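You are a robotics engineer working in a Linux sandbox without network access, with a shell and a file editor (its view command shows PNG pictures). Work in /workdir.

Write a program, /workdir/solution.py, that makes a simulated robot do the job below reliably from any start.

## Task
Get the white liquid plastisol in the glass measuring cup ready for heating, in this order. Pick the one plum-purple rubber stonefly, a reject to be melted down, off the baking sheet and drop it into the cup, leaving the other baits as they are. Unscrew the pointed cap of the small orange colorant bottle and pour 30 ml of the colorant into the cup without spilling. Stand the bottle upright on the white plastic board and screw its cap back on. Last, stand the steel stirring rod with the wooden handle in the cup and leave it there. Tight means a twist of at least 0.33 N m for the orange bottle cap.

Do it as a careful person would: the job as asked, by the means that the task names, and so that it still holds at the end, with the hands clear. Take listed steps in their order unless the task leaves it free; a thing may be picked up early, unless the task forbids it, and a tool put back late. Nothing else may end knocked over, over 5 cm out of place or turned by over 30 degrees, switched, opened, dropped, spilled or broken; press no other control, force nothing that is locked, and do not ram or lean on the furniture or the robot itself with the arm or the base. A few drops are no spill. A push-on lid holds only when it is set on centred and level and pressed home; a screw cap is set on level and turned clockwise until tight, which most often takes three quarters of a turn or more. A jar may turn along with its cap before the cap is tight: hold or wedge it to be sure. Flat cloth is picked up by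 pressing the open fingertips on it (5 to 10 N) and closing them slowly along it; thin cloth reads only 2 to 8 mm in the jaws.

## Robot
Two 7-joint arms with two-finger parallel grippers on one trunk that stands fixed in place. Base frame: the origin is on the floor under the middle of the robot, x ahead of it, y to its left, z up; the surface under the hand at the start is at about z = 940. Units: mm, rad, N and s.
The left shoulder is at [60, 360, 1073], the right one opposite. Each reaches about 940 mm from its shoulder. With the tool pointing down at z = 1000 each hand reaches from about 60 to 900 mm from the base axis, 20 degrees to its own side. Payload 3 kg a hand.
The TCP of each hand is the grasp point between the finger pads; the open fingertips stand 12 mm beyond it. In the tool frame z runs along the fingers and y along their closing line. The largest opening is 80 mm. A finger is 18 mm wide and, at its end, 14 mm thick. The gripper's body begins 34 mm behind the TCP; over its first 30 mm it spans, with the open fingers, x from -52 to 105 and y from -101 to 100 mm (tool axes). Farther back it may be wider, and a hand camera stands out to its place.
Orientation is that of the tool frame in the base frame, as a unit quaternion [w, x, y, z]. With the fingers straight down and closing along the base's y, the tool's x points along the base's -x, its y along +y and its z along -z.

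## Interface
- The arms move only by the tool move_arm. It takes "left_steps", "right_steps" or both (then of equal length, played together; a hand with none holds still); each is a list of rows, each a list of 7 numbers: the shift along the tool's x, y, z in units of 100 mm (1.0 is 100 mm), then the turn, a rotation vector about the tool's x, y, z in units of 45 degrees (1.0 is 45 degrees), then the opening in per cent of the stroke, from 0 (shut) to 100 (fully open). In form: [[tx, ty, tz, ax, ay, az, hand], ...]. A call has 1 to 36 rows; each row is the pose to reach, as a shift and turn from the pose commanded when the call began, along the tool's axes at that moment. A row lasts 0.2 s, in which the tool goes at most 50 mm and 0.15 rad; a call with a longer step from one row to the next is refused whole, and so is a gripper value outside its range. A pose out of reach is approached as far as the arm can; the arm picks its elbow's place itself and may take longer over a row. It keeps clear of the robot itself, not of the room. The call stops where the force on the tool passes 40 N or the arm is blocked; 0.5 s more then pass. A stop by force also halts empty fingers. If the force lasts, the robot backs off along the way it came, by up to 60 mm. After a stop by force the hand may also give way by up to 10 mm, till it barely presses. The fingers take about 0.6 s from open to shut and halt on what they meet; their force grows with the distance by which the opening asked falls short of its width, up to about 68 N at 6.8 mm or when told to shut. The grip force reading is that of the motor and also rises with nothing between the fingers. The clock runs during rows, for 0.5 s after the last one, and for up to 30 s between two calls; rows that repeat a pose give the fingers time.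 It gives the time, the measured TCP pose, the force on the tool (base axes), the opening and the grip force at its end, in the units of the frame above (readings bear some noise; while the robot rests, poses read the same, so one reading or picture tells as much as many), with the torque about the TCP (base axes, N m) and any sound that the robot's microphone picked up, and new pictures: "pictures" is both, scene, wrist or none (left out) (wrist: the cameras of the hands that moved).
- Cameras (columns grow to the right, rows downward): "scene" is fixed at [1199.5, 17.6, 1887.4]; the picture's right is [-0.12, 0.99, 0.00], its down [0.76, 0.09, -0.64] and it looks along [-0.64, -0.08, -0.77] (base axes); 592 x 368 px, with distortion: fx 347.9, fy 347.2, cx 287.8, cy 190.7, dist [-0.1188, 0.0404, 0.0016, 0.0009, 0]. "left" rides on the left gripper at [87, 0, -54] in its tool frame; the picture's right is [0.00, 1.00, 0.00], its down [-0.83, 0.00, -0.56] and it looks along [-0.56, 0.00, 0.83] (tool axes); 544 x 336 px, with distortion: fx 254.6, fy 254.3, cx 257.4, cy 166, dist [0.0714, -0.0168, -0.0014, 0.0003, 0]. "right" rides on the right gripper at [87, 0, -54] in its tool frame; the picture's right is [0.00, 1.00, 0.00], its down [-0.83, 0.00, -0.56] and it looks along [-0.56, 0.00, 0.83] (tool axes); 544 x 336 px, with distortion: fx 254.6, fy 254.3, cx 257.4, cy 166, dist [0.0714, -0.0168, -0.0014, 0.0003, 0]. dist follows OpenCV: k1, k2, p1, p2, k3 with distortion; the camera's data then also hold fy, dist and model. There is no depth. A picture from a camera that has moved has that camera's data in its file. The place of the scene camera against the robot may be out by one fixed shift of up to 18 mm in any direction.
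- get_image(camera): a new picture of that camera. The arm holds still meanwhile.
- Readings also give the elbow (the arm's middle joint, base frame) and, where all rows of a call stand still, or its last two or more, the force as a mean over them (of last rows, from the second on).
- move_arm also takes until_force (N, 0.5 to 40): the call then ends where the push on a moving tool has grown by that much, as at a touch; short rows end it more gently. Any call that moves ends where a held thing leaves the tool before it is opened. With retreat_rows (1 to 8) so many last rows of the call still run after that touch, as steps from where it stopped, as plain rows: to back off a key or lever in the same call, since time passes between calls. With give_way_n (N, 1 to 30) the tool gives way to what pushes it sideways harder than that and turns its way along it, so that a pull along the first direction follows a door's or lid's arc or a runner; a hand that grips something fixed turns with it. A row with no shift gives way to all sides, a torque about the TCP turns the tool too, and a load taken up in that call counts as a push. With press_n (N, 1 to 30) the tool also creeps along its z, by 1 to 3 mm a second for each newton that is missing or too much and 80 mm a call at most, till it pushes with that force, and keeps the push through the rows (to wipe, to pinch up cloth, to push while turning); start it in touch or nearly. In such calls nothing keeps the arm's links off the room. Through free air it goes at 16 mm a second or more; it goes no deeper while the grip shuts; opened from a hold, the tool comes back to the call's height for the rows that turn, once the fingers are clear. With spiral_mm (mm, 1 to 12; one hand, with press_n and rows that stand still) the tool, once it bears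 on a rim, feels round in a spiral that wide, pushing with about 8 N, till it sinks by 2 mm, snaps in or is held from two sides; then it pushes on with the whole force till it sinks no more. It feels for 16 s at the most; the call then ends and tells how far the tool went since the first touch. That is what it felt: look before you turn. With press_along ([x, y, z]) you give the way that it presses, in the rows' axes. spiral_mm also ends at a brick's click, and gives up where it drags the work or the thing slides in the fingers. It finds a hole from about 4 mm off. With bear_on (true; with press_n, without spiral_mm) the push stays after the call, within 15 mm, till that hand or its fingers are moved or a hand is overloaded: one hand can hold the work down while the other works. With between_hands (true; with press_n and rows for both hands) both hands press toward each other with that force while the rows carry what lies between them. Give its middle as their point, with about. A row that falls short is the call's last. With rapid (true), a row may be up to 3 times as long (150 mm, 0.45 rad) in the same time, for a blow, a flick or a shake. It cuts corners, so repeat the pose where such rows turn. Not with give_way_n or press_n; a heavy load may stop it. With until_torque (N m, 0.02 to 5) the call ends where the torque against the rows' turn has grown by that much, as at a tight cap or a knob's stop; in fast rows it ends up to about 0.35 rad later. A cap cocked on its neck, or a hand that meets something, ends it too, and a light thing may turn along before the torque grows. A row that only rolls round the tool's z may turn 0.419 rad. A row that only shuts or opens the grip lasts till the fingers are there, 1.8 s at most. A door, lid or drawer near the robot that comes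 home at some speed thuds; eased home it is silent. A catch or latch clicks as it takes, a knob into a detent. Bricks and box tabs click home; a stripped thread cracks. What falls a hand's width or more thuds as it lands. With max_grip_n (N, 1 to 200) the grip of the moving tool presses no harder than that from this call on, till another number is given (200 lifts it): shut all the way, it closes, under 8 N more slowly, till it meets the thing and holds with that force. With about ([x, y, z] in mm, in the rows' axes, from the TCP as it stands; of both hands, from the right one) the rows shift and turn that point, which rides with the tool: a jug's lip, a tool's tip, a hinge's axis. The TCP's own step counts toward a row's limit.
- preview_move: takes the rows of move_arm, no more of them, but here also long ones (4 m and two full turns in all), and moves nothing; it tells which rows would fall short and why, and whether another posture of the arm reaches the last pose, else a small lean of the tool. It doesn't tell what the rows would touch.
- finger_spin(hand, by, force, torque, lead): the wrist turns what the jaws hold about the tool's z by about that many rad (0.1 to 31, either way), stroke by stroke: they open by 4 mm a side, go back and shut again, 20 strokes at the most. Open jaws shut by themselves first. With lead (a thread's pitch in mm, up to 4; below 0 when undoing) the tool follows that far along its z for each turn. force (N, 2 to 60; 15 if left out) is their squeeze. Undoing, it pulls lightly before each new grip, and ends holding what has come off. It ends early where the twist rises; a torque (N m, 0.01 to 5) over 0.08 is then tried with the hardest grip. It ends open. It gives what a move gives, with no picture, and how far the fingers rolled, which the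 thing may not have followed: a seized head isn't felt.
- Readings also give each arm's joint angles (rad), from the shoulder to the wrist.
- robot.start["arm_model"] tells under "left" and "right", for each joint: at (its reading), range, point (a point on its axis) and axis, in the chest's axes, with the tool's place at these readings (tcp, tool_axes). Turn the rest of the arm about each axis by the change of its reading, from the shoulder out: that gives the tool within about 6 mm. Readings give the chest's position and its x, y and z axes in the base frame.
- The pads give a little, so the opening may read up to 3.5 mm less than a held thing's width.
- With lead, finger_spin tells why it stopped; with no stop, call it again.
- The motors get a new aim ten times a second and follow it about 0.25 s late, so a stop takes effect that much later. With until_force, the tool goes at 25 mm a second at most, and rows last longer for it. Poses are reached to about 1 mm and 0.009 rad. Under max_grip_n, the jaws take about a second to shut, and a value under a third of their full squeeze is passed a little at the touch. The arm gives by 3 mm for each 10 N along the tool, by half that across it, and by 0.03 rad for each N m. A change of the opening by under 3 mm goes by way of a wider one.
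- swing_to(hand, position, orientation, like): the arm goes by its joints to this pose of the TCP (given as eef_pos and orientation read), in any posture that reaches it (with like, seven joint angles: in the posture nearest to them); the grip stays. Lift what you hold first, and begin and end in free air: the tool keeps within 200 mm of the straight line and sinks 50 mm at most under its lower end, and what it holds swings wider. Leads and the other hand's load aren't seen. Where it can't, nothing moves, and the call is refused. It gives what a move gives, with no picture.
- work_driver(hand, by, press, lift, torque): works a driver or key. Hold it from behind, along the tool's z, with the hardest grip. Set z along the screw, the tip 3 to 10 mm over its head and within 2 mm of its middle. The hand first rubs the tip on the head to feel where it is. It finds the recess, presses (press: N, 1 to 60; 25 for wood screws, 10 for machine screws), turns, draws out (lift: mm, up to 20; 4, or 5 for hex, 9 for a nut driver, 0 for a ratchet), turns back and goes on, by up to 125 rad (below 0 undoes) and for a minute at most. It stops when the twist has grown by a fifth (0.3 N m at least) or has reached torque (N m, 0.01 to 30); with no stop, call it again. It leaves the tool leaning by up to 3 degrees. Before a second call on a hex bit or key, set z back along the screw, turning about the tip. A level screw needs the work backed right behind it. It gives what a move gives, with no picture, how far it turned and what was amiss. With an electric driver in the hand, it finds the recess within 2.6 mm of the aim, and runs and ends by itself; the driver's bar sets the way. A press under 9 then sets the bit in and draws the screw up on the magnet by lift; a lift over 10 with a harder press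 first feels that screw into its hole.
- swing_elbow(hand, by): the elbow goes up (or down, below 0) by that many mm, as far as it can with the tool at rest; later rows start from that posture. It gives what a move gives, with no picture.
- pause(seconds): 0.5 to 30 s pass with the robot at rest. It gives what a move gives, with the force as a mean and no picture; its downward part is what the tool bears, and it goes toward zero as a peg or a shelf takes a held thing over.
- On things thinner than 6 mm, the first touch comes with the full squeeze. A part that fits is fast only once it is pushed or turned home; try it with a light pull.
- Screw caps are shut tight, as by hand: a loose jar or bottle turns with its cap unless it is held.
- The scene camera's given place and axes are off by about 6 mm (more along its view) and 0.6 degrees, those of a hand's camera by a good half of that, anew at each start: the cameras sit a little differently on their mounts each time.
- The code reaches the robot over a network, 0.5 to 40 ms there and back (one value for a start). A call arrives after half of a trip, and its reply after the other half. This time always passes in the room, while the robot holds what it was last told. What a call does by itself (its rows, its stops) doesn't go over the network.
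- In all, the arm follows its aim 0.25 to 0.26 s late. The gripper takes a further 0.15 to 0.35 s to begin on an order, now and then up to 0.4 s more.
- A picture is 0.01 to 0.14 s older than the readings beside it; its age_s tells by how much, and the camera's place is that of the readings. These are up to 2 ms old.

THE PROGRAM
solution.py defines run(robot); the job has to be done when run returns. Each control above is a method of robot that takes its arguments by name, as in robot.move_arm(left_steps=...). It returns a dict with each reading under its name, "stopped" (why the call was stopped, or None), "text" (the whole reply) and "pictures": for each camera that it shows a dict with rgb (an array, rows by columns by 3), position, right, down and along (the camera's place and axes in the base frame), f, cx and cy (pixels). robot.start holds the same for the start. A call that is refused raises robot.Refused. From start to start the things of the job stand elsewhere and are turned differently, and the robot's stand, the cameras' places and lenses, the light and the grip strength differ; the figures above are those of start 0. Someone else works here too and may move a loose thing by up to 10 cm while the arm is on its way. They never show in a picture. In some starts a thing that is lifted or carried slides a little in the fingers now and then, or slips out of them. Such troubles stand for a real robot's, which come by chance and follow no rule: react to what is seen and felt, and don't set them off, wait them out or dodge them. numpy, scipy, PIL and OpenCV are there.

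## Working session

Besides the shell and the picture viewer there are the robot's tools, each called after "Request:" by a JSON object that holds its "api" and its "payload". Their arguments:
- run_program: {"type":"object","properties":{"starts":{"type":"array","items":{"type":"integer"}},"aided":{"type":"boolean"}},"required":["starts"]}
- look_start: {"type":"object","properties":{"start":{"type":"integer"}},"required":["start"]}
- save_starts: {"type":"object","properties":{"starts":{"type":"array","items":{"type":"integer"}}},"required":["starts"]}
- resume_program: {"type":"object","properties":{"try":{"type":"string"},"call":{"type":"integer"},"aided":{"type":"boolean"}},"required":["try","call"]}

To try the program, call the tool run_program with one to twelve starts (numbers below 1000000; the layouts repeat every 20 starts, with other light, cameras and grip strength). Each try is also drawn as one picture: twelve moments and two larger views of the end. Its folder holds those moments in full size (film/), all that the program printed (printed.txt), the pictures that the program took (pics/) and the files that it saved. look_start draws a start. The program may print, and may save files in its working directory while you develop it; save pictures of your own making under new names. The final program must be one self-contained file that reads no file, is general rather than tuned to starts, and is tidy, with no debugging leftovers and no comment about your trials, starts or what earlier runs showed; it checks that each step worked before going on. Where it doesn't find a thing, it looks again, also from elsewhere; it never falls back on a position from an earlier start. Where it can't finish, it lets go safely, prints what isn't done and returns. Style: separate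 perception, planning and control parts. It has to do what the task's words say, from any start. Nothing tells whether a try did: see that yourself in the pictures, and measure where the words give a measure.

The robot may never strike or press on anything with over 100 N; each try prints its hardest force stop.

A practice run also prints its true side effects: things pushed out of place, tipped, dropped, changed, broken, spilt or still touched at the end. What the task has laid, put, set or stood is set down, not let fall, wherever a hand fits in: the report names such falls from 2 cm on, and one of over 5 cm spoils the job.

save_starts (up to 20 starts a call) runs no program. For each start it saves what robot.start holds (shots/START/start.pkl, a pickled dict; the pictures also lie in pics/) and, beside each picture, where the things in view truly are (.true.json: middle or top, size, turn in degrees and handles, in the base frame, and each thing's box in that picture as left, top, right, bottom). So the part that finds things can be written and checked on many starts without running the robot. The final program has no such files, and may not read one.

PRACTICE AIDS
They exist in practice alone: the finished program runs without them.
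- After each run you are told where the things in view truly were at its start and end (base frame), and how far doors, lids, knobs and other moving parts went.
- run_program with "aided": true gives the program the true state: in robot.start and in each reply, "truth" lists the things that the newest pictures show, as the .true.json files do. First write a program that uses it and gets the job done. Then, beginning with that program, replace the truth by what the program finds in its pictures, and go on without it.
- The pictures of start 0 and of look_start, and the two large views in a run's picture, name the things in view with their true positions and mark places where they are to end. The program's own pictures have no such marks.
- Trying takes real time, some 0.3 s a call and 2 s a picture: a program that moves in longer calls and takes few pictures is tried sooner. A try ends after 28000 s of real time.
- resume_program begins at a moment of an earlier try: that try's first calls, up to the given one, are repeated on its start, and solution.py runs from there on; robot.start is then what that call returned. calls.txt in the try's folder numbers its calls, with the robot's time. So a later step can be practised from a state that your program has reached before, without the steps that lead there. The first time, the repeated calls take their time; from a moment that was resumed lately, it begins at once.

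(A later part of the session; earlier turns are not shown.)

```bash
cd /workdir; cat src/p0_head.py src/p1_see.py
```

```text
"""Get the plastisol in the measuring cup ready for heating.

The plum stonefly is dropped into the cup, 30 ml of colorant are poured in, the bottle is stood
on the board and capped, and the stirring rod is stood in the cup. Units: mm, rad, N and s.
"""
from dataclasses import dataclass
from itertools import combinations, product

import cv2
import numpy as np
from scipy import ndimage
from scipy.optimize import least_squares
from scipy.spatial.transform import Rotation

# Sizes of the things; heights are given above what they stand on.
TABLE_Z = 940.0
CUP_HEIGHT, CUP_RIM_RADIUS, CUP_FLOOR, CUP_TAPER = 116.0, 53.0, 4.0, 0.13
LIQUID_HEIGHT, LIQUID_RADIUS, ML_PER_MM = 37.0, 41.5, 5.6
TUB_HEIGHT, TUB_RADIUS = 65.0, 57.0
BOARD_HEIGHT, BOARD_WIDTH = 11.0, 225.0
SHEET_RIM, FLY_HEIGHT = 25.0, 8.0
ROD_STEEL, ROD_HANDLE, ROD_STEEL_WIDTH, ROD_HANDLE_WIDTH, ROD_AXIS_HEIGHT = 150.0, 72.0, 11.5, 18.0, 8.0
BOTTLE_RADIUS, MOUTH_HEIGHT, MOUTH_RADIUS, CAP_RADIUS, BOTTLE_HEIGHT = 22.0, 126.0, 9.2, 11.8, 161.0
BODY_OUTLINE = [(20.5, 0), (22, 3), (22, 96), (21.2, 99), (17.6, 103.5), (10.9, 111), (9.2, 113.2), (12.3, 113.6),
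                (12.3, 114.7), (9.2, 115.1)]
NECK_OUTLINE = [(MOUTH_RADIUS, MOUTH_HEIGHT)]
CAP_OUTLINE = [(CAP_RADIUS, 118.5), (CAP_RADIUS, 128.3), (11, 129), (5, 129), (1.3, BOTTLE_HEIGHT)]

CAMERA_IN_TOOL = np.array([87.0, 0.0, -54.0])
CAMERA_AXES_IN_TOOL = np.array([[0.0, -0.83, -0.56], [1.0, 0.0, 0.0], [0.0, -0.56, 0.83]])
UP = np.array([0.0, 0.0, 1.0])
deg = np.radians


def heading(angle):
    return np.array([np.cos(angle), np.sin(angle), 0.0])


def bearing(vector):
    return float(np.arctan2(vector[1], vector[0]))


def wrap(angle):
    return (angle + np.pi) % (2 * np.pi) - np.pi


def at_height(point, z):
    return np.array([point[0], point[1], z], float)


def apart(a, b):
    """Distance of two points as seen from above."""
    return float(np.hypot(a[0] - b[0], a[1] - b[1]))


def turned(rotation_vector):
    return Rotation.from_rotvec(rotation_vector).as_matrix()


# ======================================== Perception ========================================

class View:
    """A picture of a hand camera with its geometry and its colour measures."""

    def __init__(self, picture, finger_gap, mount_error):
        u, _, v = np.linalg.svd(np.column_stack([picture["right"], picture["down"], picture["along"]]))
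        self.given_place = np.array(picture["position"], float), u @ v
        self.correct(mount_error)
        self.matrix = np.array([[picture["f"], 0, picture["cx"]], [0, picture["fy"], picture["cy"]], [0, 0, 1.0]])
        self.distortion = np.array(picture["dist"], float)
        rgb = cv2.GaussianBlur(np.asarray(picture["rgb"], np.float32), (0, 0), 0.6)
        self.rgb = rgb / self._colour_cast(rgb)
        self.fingers = self._finger_mask(finger_gap)
        red, green, blue = np.moveaxis(self.rgb, 2, 0)
        top = self.rgb.max(axis=2)
        self.light = np.log(self.rgb.mean(axis=2) + 8)
        self.white = np.log(self.rgb.min(axis=2) + 8)
        self.saturation = (top - self.rgb.min(axis=2)) / (top + 6)
        self.redness = (red - green) / (red + 6)
        self.blueness = (blue - green) / (top + 6)
        self.yellowness = (2 * green - red - blue) / (top + 6)

    def correct(self, mount_error):
        """Allow for the shift and turn of the camera on its mount, both in the camera's axes."""
        origin, axes = self.given_place
        self.origin, self.axes = origin + axes @ mount_error[:3], axes @ turned(mount_error[3:])

    @staticmethod
    def _colour_cast(rgb):
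        top, low = rgb.max(axis=2), rgb.min(axis=2)
        grey = rgb[(low > 0.72 * top) & (top > 40) & (top < 245)]
        if len(grey) < 2000:
            return np.ones(3, np.float32)
        return np.median(grey / grey.mean(axis=1, keepdims=True), axis=0)

    def _finger_mask(self, gap):
        mask = np.zeros(self.rgb.shape[:2], np.uint8)
        for side in (-1, 1):
            sections = [[(x, side * (gap / 2 + y), z) for x in (-13, 13) for y in span]
                        for z, span in ((14, (-4, 19)), (-12, (-4, 21)), (-30, (0, 30)), (-45, (4, 32)))]
            for near, far in zip(sections, sections[1:]):
                corners = self._pixels((np.array(near + far) - CAMERA_IN_TOOL) @ CAMERA_AXES_IN_TOOL)
                cv2.fillConvexPoly(mask, cv2.convexHull(corners.astype(np.int32)), 1)
        return mask.astype(bool)

    def _pixels(self, local):
        depth = np.maximum(local[..., 2], 1e-3)
        x, y = local[..., 0] / depth, local[..., 1] / depth
        k1, k2, p1, p2 = self.distortion[:4]
        r2 = np.minimum(x * x + y * y, 2.5)
        gain = 1 + k1 * r2 + k2 * r2 * r2
        xd = x * gain + 2 * p1 * x * y + p2 * (r2 + 2 * x * x)
        yd = y * gain + 2 * p2 * x * y + p1 * (r2 + 2 * y * y)
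        pixels = np.stack([xd, yd], axis=-1) * np.diag(self.matrix)[:2] + self.matrix[:2, 2]
        return np.where((x * x + y * y < 6)[..., None], pixels, -1000.0)

    def project(self, points):
        return self._pixels((np.asarray(points, float) - self.origin) @ self.axes)

    def rays(self, pixels):
        flat = cv2.undistortPoints(np.asarray(pixels, float).reshape(-1, 1, 2), self.matrix, self.distortion)
        rays = np.c_[flat.reshape(-1, 2), np.ones(len(flat))] @ self.axes.T
        return rays / np.linalg.norm(rays, axis=1, keepdims=True)

    def on_level(self, pixels, z):
        rays = self.rays(pixels)
        return self.origin + rays * ((z - self.origin[2]) / np.minimum(rays[:, 2:], -1e-3))

    def sample(self, measure, points):
        """The measure at a 2-D array of points in space; NaN where they are not seen."""
        pixels = self.project(points).astype(np.float32)
        image = np.where(self.fingers, np.nan, measure).astype(np.float32)
        return cv2.remap(image, pixels[..., 0], pixels[..., 1], cv2.INTER_LINEAR,
                         borderMode=cv2.BORDER_CONSTANT, borderValue=np.nan)

    def middle(self, z):
        """The point on the level z that the camera looks at."""
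        return self.on_level([self.matrix[:2, 2]], z)[0]


def find_mount_error(views):
    """How a camera sits on its mount, from features that several of its views share; None if they are too few."""
    sift, features = cv2.SIFT_create(contrastThreshold=0.008, enable_precise_upscale=True), []
    for view in views:
        grey = np.clip(view.rgb.mean(axis=2), 0, 255).astype(np.uint8)
        features.append(sift.detectAndCompute(grey, (~view.fingers).astype(np.uint8)))
    pairs = []
    for (a, (points_a, looks_a)), (b, (points_b, looks_b)) in combinations(zip(views, features), 2):
        matches = [best for best, second in cv2.BFMatcher().knnMatch(looks_a, looks_b, k=2)
                   if best.distance < 0.8 * second.distance]
        if matches:
            pairs.append((a, np.array([points_a[m.queryIdx].pt for m in matches]),
                          b, np.array([points_b[m.trainIdx].pt for m in matches])))

    def meet(error):
        """For each match: by how much its rays miss each other (about pixels), their meeting's height, their angle."""
        for view in views:
            view.correct(error)
        found = []
        for a, pixels_a, b, pixels_b in pairs:
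            ray_a, ray_b, base = a.rays(pixels_a), b.rays(pixels_b), b.origin - a.origin
            normal = np.cross(ray_a, ray_b)
            sine = np.linalg.norm(normal, axis=1) + 1e-9
            distance = np.sum(np.cross(base, ray_b) * normal, axis=1) / sine ** 2
            found.append([normal @ base / sine / np.maximum(distance, 150) * a.matrix[0, 0],
                          a.origin[2] + distance * ray_a[:, 2] - TABLE_Z, sine])
        return np.concatenate(found, axis=1)

    error = np.zeros(6)
    wood = np.concatenate([a.saturation[tuple(pixels.astype(int).T[::-1])] > 0.3 for a, pixels, _, _ in pairs])
    for miss_limit, height_limit, softness in ((20.0, 0.0, 3.0), (4.0, 8.0, 1.0), (2.0, 5.0, 0.6), (1.5, 4.0, 0.4)):
        miss, height, sine = meet(error)
        kept = (np.abs(miss) < miss_limit) & (np.abs(height) < 1000) & (sine > 0.08)
        levels = np.arange(-50.0, 50.0)
        table = levels[np.exp(-((height[kept & wood] - levels[:, None]) / 4) ** 2).sum(axis=1).argmax()]
        on_table = kept & wood & (np.abs(height - table) < height_limit)

        def residuals(values):
            miss, height, sine = meet(values)
            return np.r_[miss[kept], 0.6 * (height * sine)[on_table], 0.3 * values / ([4.0] * 3 + [0.007] * 3)]

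        error = least_squares(residuals, error, loss="cauchy", f_scale=softness, x_scale=[1] * 3 + [0.003] * 3).x
    meet(error)
    return error if kept.sum() >= 40 and on_table.sum() >= 10 else None


def level_grid(centre, reach, step, yaw=0.0):
    """A square of points round centre; the second index runs along yaw."""
    ticks = np.arange(-round(reach / step), round(reach / step) + 1) * step
    return centre + ticks[None, :, None] * heading(yaw) + ticks[:, None, None] * heading(yaw + np.pi / 2)


def evidence(contrast, full):
    """A contrast as a number from 0 (none, or not seen) to 1 (full)."""
    return np.clip(np.nan_to_num(contrast) / full, 0, 1)


def ring_score(view, measure, centre, reach, step, radii, contrast):
    """For each point of the grid, the mean over the circle of contrast(measure at each of radii)."""
    margin, size = int(max(radii) / step) + 2, 2 * round(reach / step) + 1
    plan = view.sample(measure, level_grid(centre, (size // 2 + margin) * step, step))
    angles = np.linspace(0, 2 * np.pi, 60, endpoint=False)
    total = np.zeros((size, size))
    for angle in angles:
        corners = [np.round(margin + radius / step * heading(angle)).astype(int) for radius in radii]
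        total += contrast(*[plan[j:j + size, i:i + size] for i, j, _ in corners])
    return total / len(angles)


def best_on_grid(score, centre, reach):
    """Coarse-to-fine search for the greatest score(centre, reach, step): (point, its score)."""
    for step in (2.0, 0.5):
        scores = ndimage.gaussian_filter(score(centre, reach, step), 1.0 / step)
        index = np.unravel_index(scores.argmax(), scores.shape)
        centre, reach = level_grid(centre, reach, step)[index], 5.0
    return centre, float(scores[index])


def find_cup(view, near=None, reach=400.0):
    """The cup's axis by its dark rim and its pale liquid: (point on the table, score up to 2)."""
    def score(centre, half, step):
        rim = ring_score(view, view.light, at_height(centre, TABLE_Z + CUP_HEIGHT), half, step,
                         CUP_RIM_RADIUS + np.array([-6, 0, 5]),
                         lambda inner, ring, outer: evidence(np.minimum(inner, outer) - ring, 0.4))
        liquid = ring_score(view, view.white, at_height(centre, TABLE_Z + LIQUID_HEIGHT), half, step,
                            LIQUID_RADIUS + np.array([-6, 6]), lambda inner, outer: evidence(inner - outer, 0.5))
        return rim + liquid

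    return best_on_grid(score, at_height(view.middle(TABLE_Z) if near is None else near, TABLE_Z), reach)


def clear_cup(view, *where):
    """The cup's axis if the view shows it clearly, else None."""
    axis, quality = find_cup(view, *where)
    return axis if quality > 0.9 else None


def shows_cup_at(view, axis):
    """Whether a close view shows the cup where it is thought to be."""
    seen, quality = find_cup(view, axis, 130.0)
    return quality > 0.55 and apart(seen, axis) < 10


def find_cup_handle(view, axis):
    """The bearing of the cup's handle, which lies opposite the spout, in a view from above."""
    rim = at_height(axis, TABLE_Z + CUP_HEIGHT)
    angles = deg(np.arange(0, 360, 2.0))

    def light(offsets, radii, drop=0.0):
        around = angles[:, None] + offsets
        return view.sample(view.light, rim + np.stack(
            [radii * np.cos(around), radii * np.sin(around), np.full(around.shape, -drop)], axis=-1))

    def dark_line(offsets, radii, width):
        sides = np.minimum(light(offsets, radii - width), light(offsets, radii + width))
        return evidence(sides - light(offsets, radii), 0.3).mean(axis=1)

    lip = deg(np.arange(-14, 15, 2.0))
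    lip_radii = 64.5 - 7.5 * (np.abs(lip) / deg(14)) ** 1.4
    spout = np.max([dark_line(lip + np.pi, lip_radii + shift, 2.0) for shift in (-1, 0, 1)], axis=0)
    spout -= dark_line(lip + np.pi, np.full(len(lip), CUP_RIM_RADIUS), 5.5)
    radii = np.arange(60.0, 92.0, 2.0)
    strips = np.array([light(offset / radii, radii, 10.0) for offset in np.arange(-6.0, 6.1, 1.5)])
    handle = evidence(np.abs(np.diff(strips, axis=0)), 0.2).mean(axis=(0, 2))
    return float(angles[ndimage.gaussian_filter1d(spout + handle, 1.5, mode="wrap").argmax()])


def find_level(view, cup):
    """The height of the liquid's near edge at many places along the cup's wall, in a view from the side."""
    heights = np.arange(20, 65, 0.1)
    sides = np.array([heading(bearing(view.origin - cup) + angle) for angle in deg(np.arange(-50, 51, 2))])
    radii = LIQUID_RADIUS + CUP_TAPER * (heights - LIQUID_HEIGHT)
    green = view.sample(view.rgb[..., 1], cup + heights[:, None] * UP + radii[:, None] * sides[:, None])
    slope = np.clip(np.nan_to_num(ndimage.gaussian_filter1d(green, 6, axis=1, order=1)), 0, None)
    near_edge = np.abs(heights - heights[slope.mean(axis=0).argmax()]) < 2.5
    return heights[(slope * near_edge).argmax(axis=1)]


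def added_volume(before, after):
    """The ml between two levels, or None. A scale mark on the edge lifts it, so the lowest rise that many places share counts."""
    rises = np.sort(after - before)
    shared = rises[7:-7][(rises[14:] - rises[:-14] < 0.45) & (rises[7:-7] > 2.5)]
    return float(rises[np.abs(rises - shared[0]) < 0.65].mean() * ML_PER_MM) if len(shared) else None


def find_tub(view):
    """The axis of the bait tub by the white ring of its lid, or None."""
    def score(centre, half, step):
        return ring_score(view, view.white, centre, half, step, (40, 52, 63),
                          lambda inner, ring, outer: evidence(ring - np.maximum(inner, outer), 0.3))

    axis, quality = best_on_grid(score, view.middle(TABLE_Z + TUB_HEIGHT), 300.0)
    return at_height(axis, TABLE_Z) if quality > 0.45 else None


@dataclass
class Lying:
    """A thing that lies flat: a point of it and the direction in which it points."""
    point: np.ndarray
    yaw: float


def find_board(view):
    """The middle and the long direction of the white board, or None if it is not wholly in view."""
    step = 2.0
    grid = level_grid(view.middle(TABLE_Z + BOARD_HEIGHT), 450.0, step)
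    white = view.sample(view.white, grid)
    bright = (white > np.nanpercentile(white, 96) - 0.35) & (view.sample(view.saturation, grid) < 0.2)
    labels, count = ndimage.label(ndimage.binary_opening(bright, iterations=3))
    for label in range(1, count + 1):
        points = grid[labels == label][:, :2].astype(np.float32)
        centre, sides, angle = cv2.minAreaRect(points)
        if abs(min(sides) - BOARD_WIDTH) < 20 and 260 < max(sides) < 420 and len(points) * step ** 2 > 50000:
            return Lying(at_height(points.mean(axis=0), TABLE_Z + BOARD_HEIGHT),
                         deg(angle + (90 if sides[1] > sides[0] else 0)))
    return None


def plum_pixels(view):
    return (view.redness > 0.3) & (view.blueness > 0.03) & (view.rgb[..., 0] > 1.15 * view.rgb[..., 2])


def shows_fly_in_fingers(view):
    """Whether there is a plum patch between the pads, at the foot of the picture."""
    column, row = view.matrix[:2, 2].astype(int)
    return plum_pixels(view)[row + 60:, column - 30:column + 30].sum() > 120


def find_fly(view, cup):
    """The thick part and the direction of the plum stonefly, or None. The cup's red print is left out."""
    plum = plum_pixels(view) & ~view.fingers
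    outline = view.project([cup + 62 * heading(a) + z * UP for a in np.arange(0, 6.3, 0.3) for z in (0, CUP_HEIGHT)])
    outline = outline[outline[:, 0] > -1000]
    if len(outline) > 2:
        plum &= cv2.fillConvexPoly(np.zeros(plum.shape, np.uint8), cv2.convexHull(outline.astype(np.int32)), 1) == 0
    labels, count = ndimage.label(ndimage.binary_dilation(plum, iterations=2))
    best, most = None, 0.0
    for label in range(1, count + 1):
        pixels = np.argwhere(plum & (labels == label))[:, ::-1]
        if len(pixels) < 10:
            continue
        points = view.on_level(pixels, TABLE_Z + FLY_HEIGHT)
        centre = points.mean(axis=0)
        spreads, directions = np.linalg.eigh(np.cov(points[:, :2].T))
        area = len(pixels) * (np.linalg.norm(centre - view.origin) / view.matrix[0, 0]) ** 2
        strength = area * view.blueness[pixels[:, 1], pixels[:, 0]].mean()
        if 3.5 < np.sqrt(spreads[1]) < 18 and 40 < area < 600 and strength > most:
            best, most = Lying(centre, bearing(directions[:, 1])), strength
    return best


def find_clutter(view, fly):
    """Points of other small things that lie round the fly."""
    grid = level_grid(fly.point, 60.0, 1.0, fly.yaw)
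    light = view.sample(view.light, grid)
    seen = np.isfinite(light)
    light = np.where(seen, light, np.nanmedian(light))
    odd = np.abs(light - ndimage.median_filter(light, 21)) > 0.25
    odd = ndimage.binary_opening(odd & ndimage.binary_erosion(seen, iterations=4))
    odd[60 - 11:60 + 12, 60 - 30:60 + 31] = False
    return grid[odd][::4]


def find_free_table(view):
    """A function that tells for points how far the bare wood of the table reaches round them."""
    step, centre = 4.0, view.middle(TABLE_Z)
    grid = level_grid(centre, 400.0, step)
    redness = view.sample(view.redness, grid)
    wood = (view.sample(view.saturation, grid) > 0.22) & (redness > 0.07) & (redness < 0.42)
    reach = ndimage.distance_transform_edt(np.pad(ndimage.binary_closing(wood), 1))[1:-1, 1:-1] * step
    return lambda points: ndimage.map_coordinates(reach, [(points[..., k] - grid[0, 0, k]) / step for k in (1, 0)], order=1)


def find_rod(view):
    """The rod by its yellowish handle and its grey steel: their joint and the steel's direction, or None."""
    greyness, yellowness = -np.where(view.saturation < 0.62, view.saturation, 0.0), handle_colour(view)

    def search(centre, half, step, yaws):
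        def bar(image, width, full, start, end):
            """How well a bright bar of that width runs from start to end (mm ahead of each point)."""
            core = ndimage.uniform_filter1d(np.nan_to_num(image, nan=-1.0), 2 * round(width / 4 / step) + 1, axis=0)
            sides = np.fmax(*[np.roll(image, side * round((width / 2 + 5) / step), axis=0) for side in (-1, 1)])
            along = ndimage.uniform_filter1d(evidence(core - sides, full), round((end - start) / step), axis=1)
            return np.roll(along, -round((start + end) / 2 / step), axis=1)

        best, margin = (None, -np.inf), round(ROD_STEEL / step)
        for yaw in yaws:
            grid = level_grid(centre, half + ROD_STEEL, step, yaw)
            steel = bar(view.sample(greyness, grid), 11, 0.25, 0, ROD_STEEL)
            handle = bar(view.sample(yellowness, grid + 4 * UP), 18, 0.08, -ROD_HANDLE, 0)
            score, grid = (array[margin:-margin, margin:-margin] for array in (np.sqrt(np.abs(steel * handle)), grid))
            index = np.unravel_index(ndimage.gaussian_filter(score, 1.0).argmax(), score.shape)
            if score[index] > best[1]:
                best = Lying(grid[index], float(yaw)), float(score[index])
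        return best

    rod, _ = search(view.middle(TABLE_Z + ROD_AXIS_HEIGHT), 300.0, 3.0, deg(np.arange(-180, 180, 5)))
    rod, quality = search(rod.point, 12.0, 1.0, rod.yaw + deg(np.arange(-4, 4.1, 0.5)))
    return rod if quality > 0.62 else None


def handle_colour(view):
    """Yellowness where the colour could be that of the rod's wooden handle, else 0."""
    return np.where((view.redness > -0.12) & (view.saturation > 0.08) & (view.saturation < 0.62), view.yellowness, 0.0)


def standing_rod_score(view, cup):
    """How well a view from above shows the rod's handle leaning out over the cup's rim, up to 1."""
    yellowness, best = handle_colour(view), 0.0
    lengths = np.linspace(ROD_STEEL + 6, ROD_STEEL + ROD_HANDLE - 6, 20)
    for side, lean, shift in product(deg(np.arange(0, 360, 3)), deg([30, 35, 40]), (-16, -8, 0, 8, 16)):
        across, axis = heading(side + np.pi / 2), np.sin(lean) * heading(side) + np.cos(lean) * UP
        rest = cup + (CUP_RIM_RADIUS - 6) * heading(side) + shift * across + CUP_HEIGHT * UP
        line = rest + (lengths - (CUP_HEIGHT - CUP_FLOOR) / np.cos(lean))[:, None] * axis
        left, core, right = view.sample(yellowness, line + np.array([-16, 0, 16])[:, None, None] * across)
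        best = max(best, evidence(core - np.fmax(left, right), 0.08).mean())
    return float(best)


class Solid:
    """A solid of revolution, given by (radius, height) corners, that can be fitted to its outline in a picture."""
    STEP, MARGIN = 0.25, 30.0

    def __init__(self, corners):
        self.corners = np.array(corners, float)
        self.low, self.high = self.corners[0, 1], self.corners[-1, 1]
        mirrored = np.vstack([self.corners, self.corners[::-1] * [-1, 1]]).astype(np.float32)
        radii = np.arange(0, self.corners[:, 0].max() + self.MARGIN, self.STEP)
        heights = np.arange(self.low - self.MARGIN, self.high + self.MARGIN, self.STEP)
        self.distances = np.array([[-cv2.pointPolygonTest(mirrored, (r, h), True) for h in heights] for r in radii])

    def miss(self, origin, rays, base, axis):
        """How far each ray passes outside the solid (below 0: how deep inside)."""
        start = origin - base
        rise = rays @ axis
        nearest = (rise * (start @ axis) - rays @ start) / np.maximum(1 - rise ** 2, 0.02)
        along = nearest[:, None] + np.linspace(-14, 14, 57) / np.sqrt(np.maximum(1 - rise ** 2, 0.02))[:, None]
        points = start + along[..., None] * rays[:, None]
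        heights = points @ axis
        radii = np.linalg.norm(points - heights[..., None] * axis, axis=2)
        cells = [radii / self.STEP, (heights - self.low + self.MARGIN) / self.STEP]
        return ndimage.map_coordinates(self.distances, cells, order=1, mode="nearest").min(axis=1)

    def outline(self, view, base, axis):
        """Pixels of the outline that the solid has in the view, and their outward normals."""
        across = np.linalg.svd(axis[None])[2][1:]
        circle = np.array([heading(a)[:2] for a in np.linspace(0, 2 * np.pi, 48)]) @ across
        rings = view.project(base + self.corners[:, 1, None, None] * axis + self.corners[:, 0, None, None] * circle)
        mask = np.zeros(2 * np.array(view.light.shape), np.uint8)
        for pair in zip(rings, rings[1:]):
            points = np.vstack(pair)
            points = points[points[:, 0] > -1000]
            if len(points) > 2:
                cv2.fillConvexPoly(mask, cv2.convexHull(np.round(2 * points).astype(np.int32)), 1)
        contours = cv2.findContours(mask, cv2.RETR_EXTERNAL, cv2.CHAIN_APPROX_NONE)[0]
        if not contours:
            return np.zeros((0, 2)), np.zeros((0, 2))
        pixels = ndimage.gaussian_filter1d(max(contours, key=len)[:, 0] / 2.0, 3, axis=0, mode="wrap")
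        normals = (np.roll(pixels, -2, axis=0) - np.roll(pixels, 2, axis=0)) @ [[0, 1], [-1, 0]]
        inside = ((pixels > 3) & (pixels < np.array(view.light.shape[::-1]) - 4)).all(axis=1)
        return pixels[inside][::4], (normals / (np.linalg.norm(normals, axis=1, keepdims=True) + 1e-9))[inside][::4]

    def fit(self, view, pose, spread, searches=(14, 6, 3)):
        """Fit the values of pose(values) -> (base, axis), expected within about spread of 0.

        Returns the base, the axis and the share of the outline that agrees with the picture.
        """
        values, share = np.zeros(len(spread)), 0.0
        for search in searches:
            pixels, normals = self.outline(view, *pose(values))
            rays = edge_rays(view, pixels, normals, search)
            if len(rays) < 15:
                return *pose(values), 0.0
            scale = view.matrix[0, 0] / np.linalg.norm(pose(values)[0] + self.high * 0.8 * pose(values)[1] - view.origin)
            fit = least_squares(lambda v: np.r_[scale * self.miss(view.origin, rays, *pose(v)), 0.5 * v / spread],
                                values, loss="cauchy", f_scale=search / 6, x_scale=spread, max_nfev=15)
            values, share = fit.x, np.sum(np.abs(fit.fun[:len(rays)]) < 1.2) / len(pixels)
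        return *pose(values), share


def bottle_colour(view):
    """How much each pixel looks like the bottle's orange or its label's green, from 0 to 1."""
    orange = evidence(view.redness - 0.3, 0.22) * evidence(view.saturation - 0.45, 0.2)
    green = evidence(0.08 - view.redness, 0.15) * evidence(view.saturation - 0.3, 0.2)
    return np.maximum(orange, green)


def edge_rays(view, pixels, normals, search):
    """Rays through the places, within search pixels along the normals, where the bottle's colour ends."""
    offsets = np.arange(-search - 2, search + 2.01, 0.25)
    lines = (pixels[:, None] + offsets[:, None] * normals[:, None]).astype(np.float32)
    if not len(lines):
        return np.zeros((0, 3))

    def slope(image):
        values = cv2.remap(image.astype(np.float32), lines[..., 0], lines[..., 1], cv2.INTER_LINEAR,
                           borderMode=cv2.BORDER_REPLICATE)
        return ndimage.gaussian_filter1d(values, 3, axis=1, order=1)

    fall = -slope(bottle_colour(view))
    near_fall = np.abs(offsets - offsets[fall.argmax(axis=1), None]) <= 1.5
    edges = lines[np.arange(len(lines)), (np.linalg.norm(slope(view.rgb), axis=2) * near_fall).argmax(axis=1)]
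    edges = edges[fall.max(axis=1) > 0.03]
    return view.rays(edges) if len(edges) else np.zeros((0, 3))


CLOSED_BOTTLE = Solid(BODY_OUTLINE + [(MOUTH_RADIUS, 118)] + CAP_OUTLINE)
OPEN_BOTTLE = Solid(BODY_OUTLINE + NECK_OUTLINE)


def find_bottle(view, near=None, reach=350.0):
    """The base of the capped bottle where it stands upright, at the height of near or on the table; or None."""
    colour = bottle_colour(view)

    def score(centre, half, step):
        slices = [(8, 20), (25, 20), (100, 18), (108, 12), (125, 11), (140, 3), (152, 2)]
        return np.mean([ndimage.uniform_filter(np.nan_to_num(view.sample(colour, level_grid(centre + z * UP, half, step)), nan=0.4),
                                               max(1, round(1.7 * radius / step))) for z, radius in slices], axis=0)

    guess, quality = best_on_grid(score, view.middle(TABLE_Z) if near is None else near, reach)
    base, _, share = CLOSED_BOTTLE.fit(view, lambda v: (guess + [v[0], v[1], 0], UP), [10.0, 10.0], (6, 3))
    return base if quality > 0.65 and share > 0.3 else None


def find_in_fingers(view, tool_position, tool_axes, base, axis):
    """The pose (base, axis, share) of the held bottle in the tool's axes, near the given one.

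    Between the pads it can slide along them and turn about their closing line.
    """
    def pose(values):
        turn = turned([0, values[2], 0])
        return tool_position + tool_axes @ (turn @ base + [values[0], values[3], values[1]]), tool_axes @ turn @ axis

    found_base, found_axis, share = max((OPEN_BOTTLE.fit(view, pose, [8.0, 8.0, 0.1, 3.0], searches)
                                         for searches in ((14, 6, 3, 3), (30, 14, 6, 3))), key=lambda fit: fit[2])
    return (found_base - tool_position) @ tool_axes, found_axis @ tool_axes, share


def find_standing_bottle(view, near):
    """The base of the open bottle where it stands upright close before the camera, or None."""
    base, _, share = max((OPEN_BOTTLE.fit(view, lambda v: (near + v, UP), [6.0, 6.0, 3.0], searches)
                          for searches in ((12, 6, 3), (36, 18, 6, 3))), key=lambda fit: fit[2])
    return base if share > 0.35 else None
```

```bash
cd /workdir; cat src/p2_plan.py
```

```text
# ========================================= Planning =========================================

TRAVEL_Z = TABLE_Z + 195.0      # a hand that points down clears all things from this height on
BODY_GRIP, CAP_GRIP = 57.0, 131.0       # where the bottle is held, above its base
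FLY_OPENING, ROD_OPENING, CAP_OPENING, WIDE_OPEN = 26.0, 34.0, 48.0, 80.0
READY_PITCH = 75.0      # degrees from upright at which nothing runs out of the bottle yet
POUR_PER_ROW, POUR_LAG = 2.93, 2.5      # ml that run in each row of steep tipping, and that a pour falls short of it


@dataclass
class Pose:
    """A pose of the TCP. At yaw 0 and tilt 0 the fingers point down and close along y; tilt raises the camera."""
    position: np.ndarray
    yaw: float
    tilt: float = 0.0

    @property
    def axes(self):
        return turned([0, 0, self.yaw]) @ np.diag([-1.0, 1.0, -1.0]) @ turned([0, self.tilt, 0])

    @classmethod
    def placing(cls, in_tool, point, yaw, tilt):
        """The pose that brings a point which rides with the tool to the given point."""
        return cls(point - cls(point, yaw, tilt).axes @ in_tool, yaw, tilt)

    def point(self, in_tool):
        return self.position + np.asarray(in_tool, float) @ self.axes.T

    def moved(self, shift):
        return Pose(self.position + shift, self.yaw, self.tilt)

    def shifted(self, in_tool):
        return Pose(self.point(in_tool), self.yaw, self.tilt)

    def at(self, z):
        return Pose(at_height(self.position, z), self.yaw, self.tilt)

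    def towards(self, other, share):
        return Pose(self.position + share * (other.position - self.position),
                    self.yaw + share * (other.yaw - self.yaw), self.tilt + share * (other.tilt - self.tilt))


def camera_pose(place, yaw, tilt):
    return Pose.placing(CAMERA_IN_TOOL, np.asarray(place, float), yaw, tilt)


class ArmModel:
    """Kinematics and rough shape of one arm."""

    def __init__(self, start, side):
        model, chest = start["arm_model"][side], np.array(start["chest position"], float)
        self.side, self.mirror = side, 1 if side == "left" else -1
        self.zero = np.array(model["at"], float)
        self.low, self.high = np.array(model["range"], float).T
        self.points, self.tcp = np.array(model["point"]) + chest, np.array(model["tcp"]) + chest
        self.directions = np.array(model["axis"]) / np.linalg.norm(model["axis"], axis=1, keepdims=True)
        self.tool_axes = np.array(model["tool_axes"], float).T

    def outward(self, point):
        """The bearing of a point from the shoulder."""
        return bearing(point - self.points[0])

    def unwound(self, yaw, point):
        """The same yaw, by whole turns nearest to the middle of the wrist's range."""
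        middle = self.outward(point) + self.mirror * (self.low[6] + self.high[6]) / 2
        return middle + wrap(yaw - middle)

    def chain(self, joints):
        """TCP, tool axes, and a point and the direction of each joint's axis."""
        turn, shift, points, directions = np.eye(3), np.zeros(3), [], []
        for point, direction, angle in zip(self.points, self.directions, joints - self.zero):
            points.append(turn @ point + shift)
            directions.append(turn @ direction)
            step = cv2.Rodrigues(directions[-1] * angle)[0]
            turn, shift = step @ turn, step @ (shift - points[-1]) + points[-1]
        return turn @ self.tcp + shift, turn @ self.tool_axes, np.array(points), np.array(directions)

    def solve(self, pose, joints=None, margin=0.08):
        """Joint angles for the pose, near the given ones or else with the elbow up; None if out of reach."""
        if joints is None:
            outward = self.outward(pose.position)
            joints = [-self.mirror * outward, 0.3, 0.0, 1.6, 0.0, 1.4, self.mirror * (pose.yaw - outward)]
        joints, axes = np.clip(joints, self.low + margin, self.high - margin), pose.axes
        for _ in range(40):
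            tcp, tool_axes, points, directions = self.chain(joints)
            error = np.r_[(pose.position - tcp) / 300, cv2.Rodrigues(axes @ tool_axes.T)[0].ravel()]
            if np.abs(error).max() < 1e-3:
                return joints
            jacobian = np.vstack([np.cross(directions, tcp - points).T / 300, directions.T])
            step = jacobian.T @ np.linalg.solve(jacobian @ jacobian.T + 1e-3 * np.eye(6), error)
            joints = np.clip(joints + step * min(1.0, 0.4 / np.abs(step).max()), self.low + margin, self.high - margin)
        return None

    def reaches(self, poses, joints=None):
        """Whether the arm can pass through the poses one after the other."""
        for pose in poses:
            joints = self.solve(pose, joints)
            if joints is None:
                return False
        return True

    def link_balls(self, joints):
        """Balls (x, y, z, radius) that cover wrist and forearm."""
        _, _, points, directions = self.chain(joints)
        wrist, side, back = points[4], -self.mirror * directions[5], self.mirror * directions[4]
        balls = [((wrist + points[6]) / 2, 50), (points[3], 75)]
        balls += [(wrist + out * side + length * back, radius) for out, length, radius in (
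            (0, 0, 56), (80, 0, 56), (88, 55, 40), (80, 110, 36), (45, 165, 48), (0, 215, 58), (0, 270, 58), (0, 330, 60))]
        return np.array([[*centre, radius] for centre, radius in balls])


def hand_balls(pose, gap):
    """Balls (x, y, z, radius) that cover fingers, gripper body, camera and last link."""
    balls = [(0, side * (gap / 2 + y), z, radius) for side in (-1, 1) for y, z, radius in ((7, 4, 9), (9, -8, 11), (14, -22, 13))]
    balls += [(x, y, z, 16) for x in (-13, 13) for y in np.linspace(-86, 86, 11) for z in (-50, -68, -86)]
    balls += [(-33, 0, -54, 22), (87, 0, -58, 24), (55, 0, -75, 14), (0, -62, -122, 28), (0, 70, -112, 24)]
    balls += [(0, 0, z, 44) for z in (-135, -170, -205, -245)]
    balls = np.array(balls, float)
    return np.c_[pose.point(balls[:, :3]), balls[:, 3]]


def post(point, radius, height):
    """An obstacle: an upright cylinder on the table."""
    return [point[0], point[1], radius, TABLE_Z + height]


def cup_posts(axis, handle):
    return [post(axis + distance * heading(handle), radius, CUP_HEIGHT)
            for distance, radius in ((0, 56), (-42, 24), (62, 10), (75, 10), (88, 10))]


def clearance(balls, posts):
    posts = np.array(posts, float).reshape(-1, 1, 4)
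    beside = np.linalg.norm(balls[:, :2] - posts[..., :2], axis=2) - posts[..., 2]
    above = balls[:, 2] - posts[..., 3]
    gaps = np.hypot(np.maximum(beside, 0), np.maximum(above, 0)) + np.minimum(np.maximum(beside, above), 0)
    return float(np.min(gaps - balls[:, 3], initial=np.inf))


def ball_gap(balls, others):
    return float(np.min(np.linalg.norm(balls[:, None, :3] - others[:, :3], axis=2) - balls[:, 3:] - others[:, 3]))


def fingertips(pose, gap):
    return pose.point([[0, side * (gap / 2 + 7), 12] for side in (-1, 1)])


def plan_look_down(model, place, yaw):
    """Yaw and tilt, near the given yaw, with which the camera looks down from the place and the arm is not stretched."""
    def cost(way):
        joints = model.solve(camera_pose(place, *way))
        return np.inf if joints is None else abs(way[0] - yaw) - 6 * min(joints[3], 1.1) - 4 * way[1]

    yaws = model.outward(place) + model.mirror * deg(np.arange(-150, 91, 30))
    return min(product(yaws, deg([25, 10])), key=cost)


def plan_fly_grip(model, fly, posts):
    """The pose for gripping the fly across its body that stays clearest of the obstacles, or None."""
    options = []
    for flip, skew, tilt in product((0, np.pi), deg([0, -10, 10, -20, 20, -32, 32]), deg([0, 15, -15])):
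        pose = Pose(at_height(fly.point, TABLE_Z + 17), model.unwound(fly.yaw + flip + skew, fly.point), tilt)
        room = clearance(hand_balls(pose, FLY_OPENING), posts)
        twist = abs(pose.yaw - model.outward(fly.point))
        options.append((min(room, 10) - 14 * abs(skew) - 20 * abs(tilt) - 0.5 * twist, room, pose))
    for _, room, pose in sorted(options, key=lambda option: -option[0]):
        if room > 0 and model.reaches([pose.at(TRAVEL_Z), pose]):
            return pose
    return None


@dataclass
class Stand:
    """Where on the board the bottle is stood: the left hand's level pose and its joint angles."""
    pose: Pose
    joints: np.ndarray

    @property
    def hand_side(self):
        """+1 or -1: the side to which the wrist is flipped, which it keeps while it holds the bottle."""
        return np.sign(self.joints[4])


def board_directions(left, board):
    """Along the board toward the left shoulder, and across it toward the baking sheet."""
    toward = heading(board.yaw) * np.sign(heading(board.yaw) @ (left.points[0] - board.point))
    return toward, np.cross(toward, UP)


def stand_room(left, pose, joints, board, posts):
    """How far the left arm stays from the obstacles, the board and the sheet's rim when it holds the bottle there."""
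    hand, links = hand_balls(pose, WIDE_OPEN), left.link_balls(joints)
    low = np.vstack([hand[(hand[:, :3] - pose.position) @ pose.axes[:, 2] < -100], links])
    beside = np.maximum(BOARD_WIDTH / 2 + 5 - (low[:, :3] - board.point) @ board_directions(left, board)[1], 0)
    to_rim = np.hypot(beside, low[:, 2] - TABLE_Z - SHEET_RIM) - low[:, 3] - 3
    to_board = links[:, 2] - links[:, 3] - board.point[2]
    return min(clearance(np.vstack([hand, links]), posts), to_rim.min(), to_board.min())


def plan_stand(left, board, posts, hand_sides):
    """A place on the board and a posture in which the left hand holds the bottle there, clear of all else; or None."""
    toward, inward = board_directions(left, board)
    best, most = None, -np.inf
    for hand_side, along, across, swing in product(hand_sides, (100, 85, 58, 30), (-68, -35, 0, 35), deg(np.arange(10, 61, 5))):
        spot = board.point + along * toward + across * inward
        outward = left.outward(spot)
        pose = Pose(spot + BODY_GRIP * UP, outward + hand_side * (np.pi - swing), np.pi / 2)
        if clearance(hand_balls(pose, WIDE_OPEN), posts) < 0:
            continue
        joints = left.solve(pose, [-outward, 0.9, 0.0, 1.1, 2.4 * hand_side, 0.6, 0.5 * hand_side], 0.15)
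        if joints is None or joints[3] < 0.75:
            continue
        room = stand_room(left, pose, joints, board, posts)
        worth = min(room, 35) + 25 * min(joints[3], 1.2) + 3 * hand_side - 0.08 * abs(across) - 0.3 * max(along - 85, 0)
        if room > 0 and worth > most:
            best, most = Stand(pose, joints), worth
    return best


def plan_level_wait(left, hand_side):
    """A pose high over the table, and its joint angles, in which the left hand is already level."""
    place = np.array([640.0, 150.0, TABLE_Z + 330])
    pose = Pose(place, left.outward(place) + hand_side * deg(145), np.pi / 2)
    return pose, left.solve(pose, [-left.outward(place), 0.4, 0.0, 1.6, 2.4 * hand_side, 0.6, 0.5 * hand_side])


def pour_pose(cup, yaw, pitch, base, axis):
    """The pose that has the held bottle (base, axis in tool axes) tipped by pitch, its lip over the cup's middle."""
    tilt = np.pi / 2 - pitch + np.arctan2(axis[2], axis[0])
    lip = base + MOUTH_HEIGHT * axis + MOUTH_RADIUS * np.cross(axis, [0, 1, 0])
    pose = Pose.placing(lip, cup, yaw, tilt)
    lowest = min(pose.point(base + height * axis)[2] for height in (0, 100)) - BOTTLE_RADIUS * np.sin(pitch)
    return pose.moved((TABLE_Z + CUP_HEIGHT + 20 - lowest) * UP)


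def plan_tipping(volume):
    """The bottle's pitch in degrees, row by row, that pours so many ml. Tipped steeply, it runs at an even rate."""
    start, rate, steepest = 92.5, 7.0, 107.0
    middle = (volume + POUR_LAG) / POUR_PER_ROW / 2 + (start - READY_PITCH) / rate
    rows = np.arange(1, np.ceil(2 * middle) + 2)
    return np.clip(READY_PITCH + rate * (middle - np.abs(rows - middle)), READY_PITCH, steepest)


def swept_balls(model, poses, joints, gap):
    """Balls that cover the arm and its hand in each of the poses."""
    balls = [model.link_balls(joints)]
    for pose in poses:
        solved = model.solve(pose, joints)
        balls += [hand_balls(pose, gap), model.link_balls(joints if solved is None else solved)]
    return np.vstack(balls)


def plan_gauge(right, cup, handle, posts, left_balls):
    """A pose in which the right camera sees the liquid from the side while the left hand pours, or None."""
    best, most = None, -np.inf
    for side, distance in product(deg(np.arange(-130, 21, 10)), (200, 230)):
        place = cup + distance * heading(side) + (LIQUID_HEIGHT + 75) * UP
        pose = camera_pose(place, right.unwound(side + np.pi, place), deg(-35))
        joints = right.solve(pose)
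        if joints is None or joints[3] > 2.55 or joints[5] < 0.6:
            continue
        balls = np.vstack([hand_balls(pose, 24), hand_balls(pose.moved(100 * UP), 24), right.link_balls(joints)])
        room = min(clearance(balls, posts), ball_gap(balls, left_balls) - 15)
        worth = min(room, 20) + 30 * min(abs(wrap(side - handle)), deg(50)) - 0.2 * distance - 3 * abs(side - deg(-60))
        if room > 5 and worth > most:
            best, most = pose, worth
    return best


def rod_path(cup, yaw, rod, grip):
    """Poses of the hand that has gripped the rod: high over the cup, just over it, deep in it, and leaning near the rim."""
    tip = (at_height(rod.point + ROD_STEEL * heading(rod.yaw), TABLE_Z + 4) - grip.position) @ grip.axes
    butt = (at_height(rod.point - ROD_HANDLE * heading(rod.yaw), TABLE_Z + ROD_AXIS_HEIGHT) - grip.position) @ grip.axes
    upright = np.pi / 2 + np.arctan2(butt[2] - tip[2], butt[0] - tip[0])
    return [Pose.placing(tip, cup + offset * heading(yaw) + height * UP, yaw, upright - deg(lean)) for offset, height, lean in (
        (0, CUP_HEIGHT + 45, 25), (0, CUP_HEIGHT + 10, 15), (8, CUP_FLOOR + 36, 17), (20, CUP_FLOOR + 12, 29))]


def plan_rod_entry(model, cup, handle, rod, grip):
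    """The path on which the gripped rod goes into the cup, or None."""
    for swing in deg([95, 80, 110, 60, 45]):
        yaw = model.outward(cup) + model.mirror * swing
        path = rod_path(cup, yaw, rod, grip)
        if abs(wrap(yaw - handle)) > deg(24) and model.reaches([Pose(path[0].position, yaw)] + path):
            return path
    return None


def rod_grip(model, rod, ahead, flip=0.0, tilt=0.0):
    """The pose for gripping the lying rod so far ahead of the joint of handle and steel."""
    point = at_height(rod.point + ahead * heading(rod.yaw), TABLE_Z + 15)
    return Pose(point, model.unwound(rod.yaw + flip, point), tilt)


def rod_room(grip, posts):
    return min(clearance(hand_balls(grip.moved(lift * UP), ROD_OPENING), posts) for lift in (0, 25, 50, 75))


def clearest_rod_grip(model, rod, ways, posts, free_table):
    """Of the ways (cost, ahead, flip, tilt) to grip the rod, the best with room for the hand; or None."""
    options = []
    for cost, *way in ways:
        grip = rod_grip(model, rod, *way)
        room, for_fingers = rod_room(grip, posts), free_table(fingertips(grip, ROD_OPENING)).min()
        if room >= 0:
            options.append((cost - min(room, 15) - 0.5 * min(for_fingers, 12), grip, way))
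    for _, grip, way in sorted(options, key=lambda option: option[0]):
        if model.reaches([grip.at(TRAVEL_Z), grip]):
            return way
    return None


HANDLE_WAYS = [(0.15 * abs(back - 42) + 10 * abs(tilt - deg(8)), -back, 0.0, -tilt)
               for back, tilt in product((42, 32, 52, 60, 22), deg([8, 0, 15, 22]))]
STEEL_WAYS = [(0.02 * abs(ahead - 60) + 0.1 * flip, ahead, flip, 0.0) for ahead, flip in product(range(20, 136, 15), (0.0, np.pi))]


def plan_rod_place(model, rod, way, posts, free_table):
    """Where the rod, gripped in that way, can be laid so that its handle is free; or None."""
    def room(pose):
        return clearance(hand_balls(pose, ROD_OPENING), posts)

    options, grip, joints = [], rod_grip(model, rod, *way), level_grid(rod.point, 420.0, 20.0).reshape(-1, 3)
    for yaw in deg(np.arange(-180, 180, 20)):
        line = np.arange(-ROD_HANDLE, ROD_STEEL + 1, 10.0)[:, None] * heading(yaw)
        margins = free_table(joints[:, None] + line).min(axis=1)
        for joint, margin in zip(joints[margins > 12], margins[margins > 12]):
            laid = Lying(joint, yaw)
            grips = rod_grip(model, laid, *way), rod_grip(model, laid, -42)
            least = min(margin, *map(room, grips))
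            if least > 5:
                options.append((3 * abs(grips[0].yaw - grip.yaw) + 0.02 * apart(joint, rod.point) - min(least, 30), laid, grips))
    for _, laid, grips in sorted(options, key=lambda option: option[0])[:40]:
        if all(model.reaches([pose.at(TRAVEL_Z), pose]) for pose in grips):
            return laid
    return None
```

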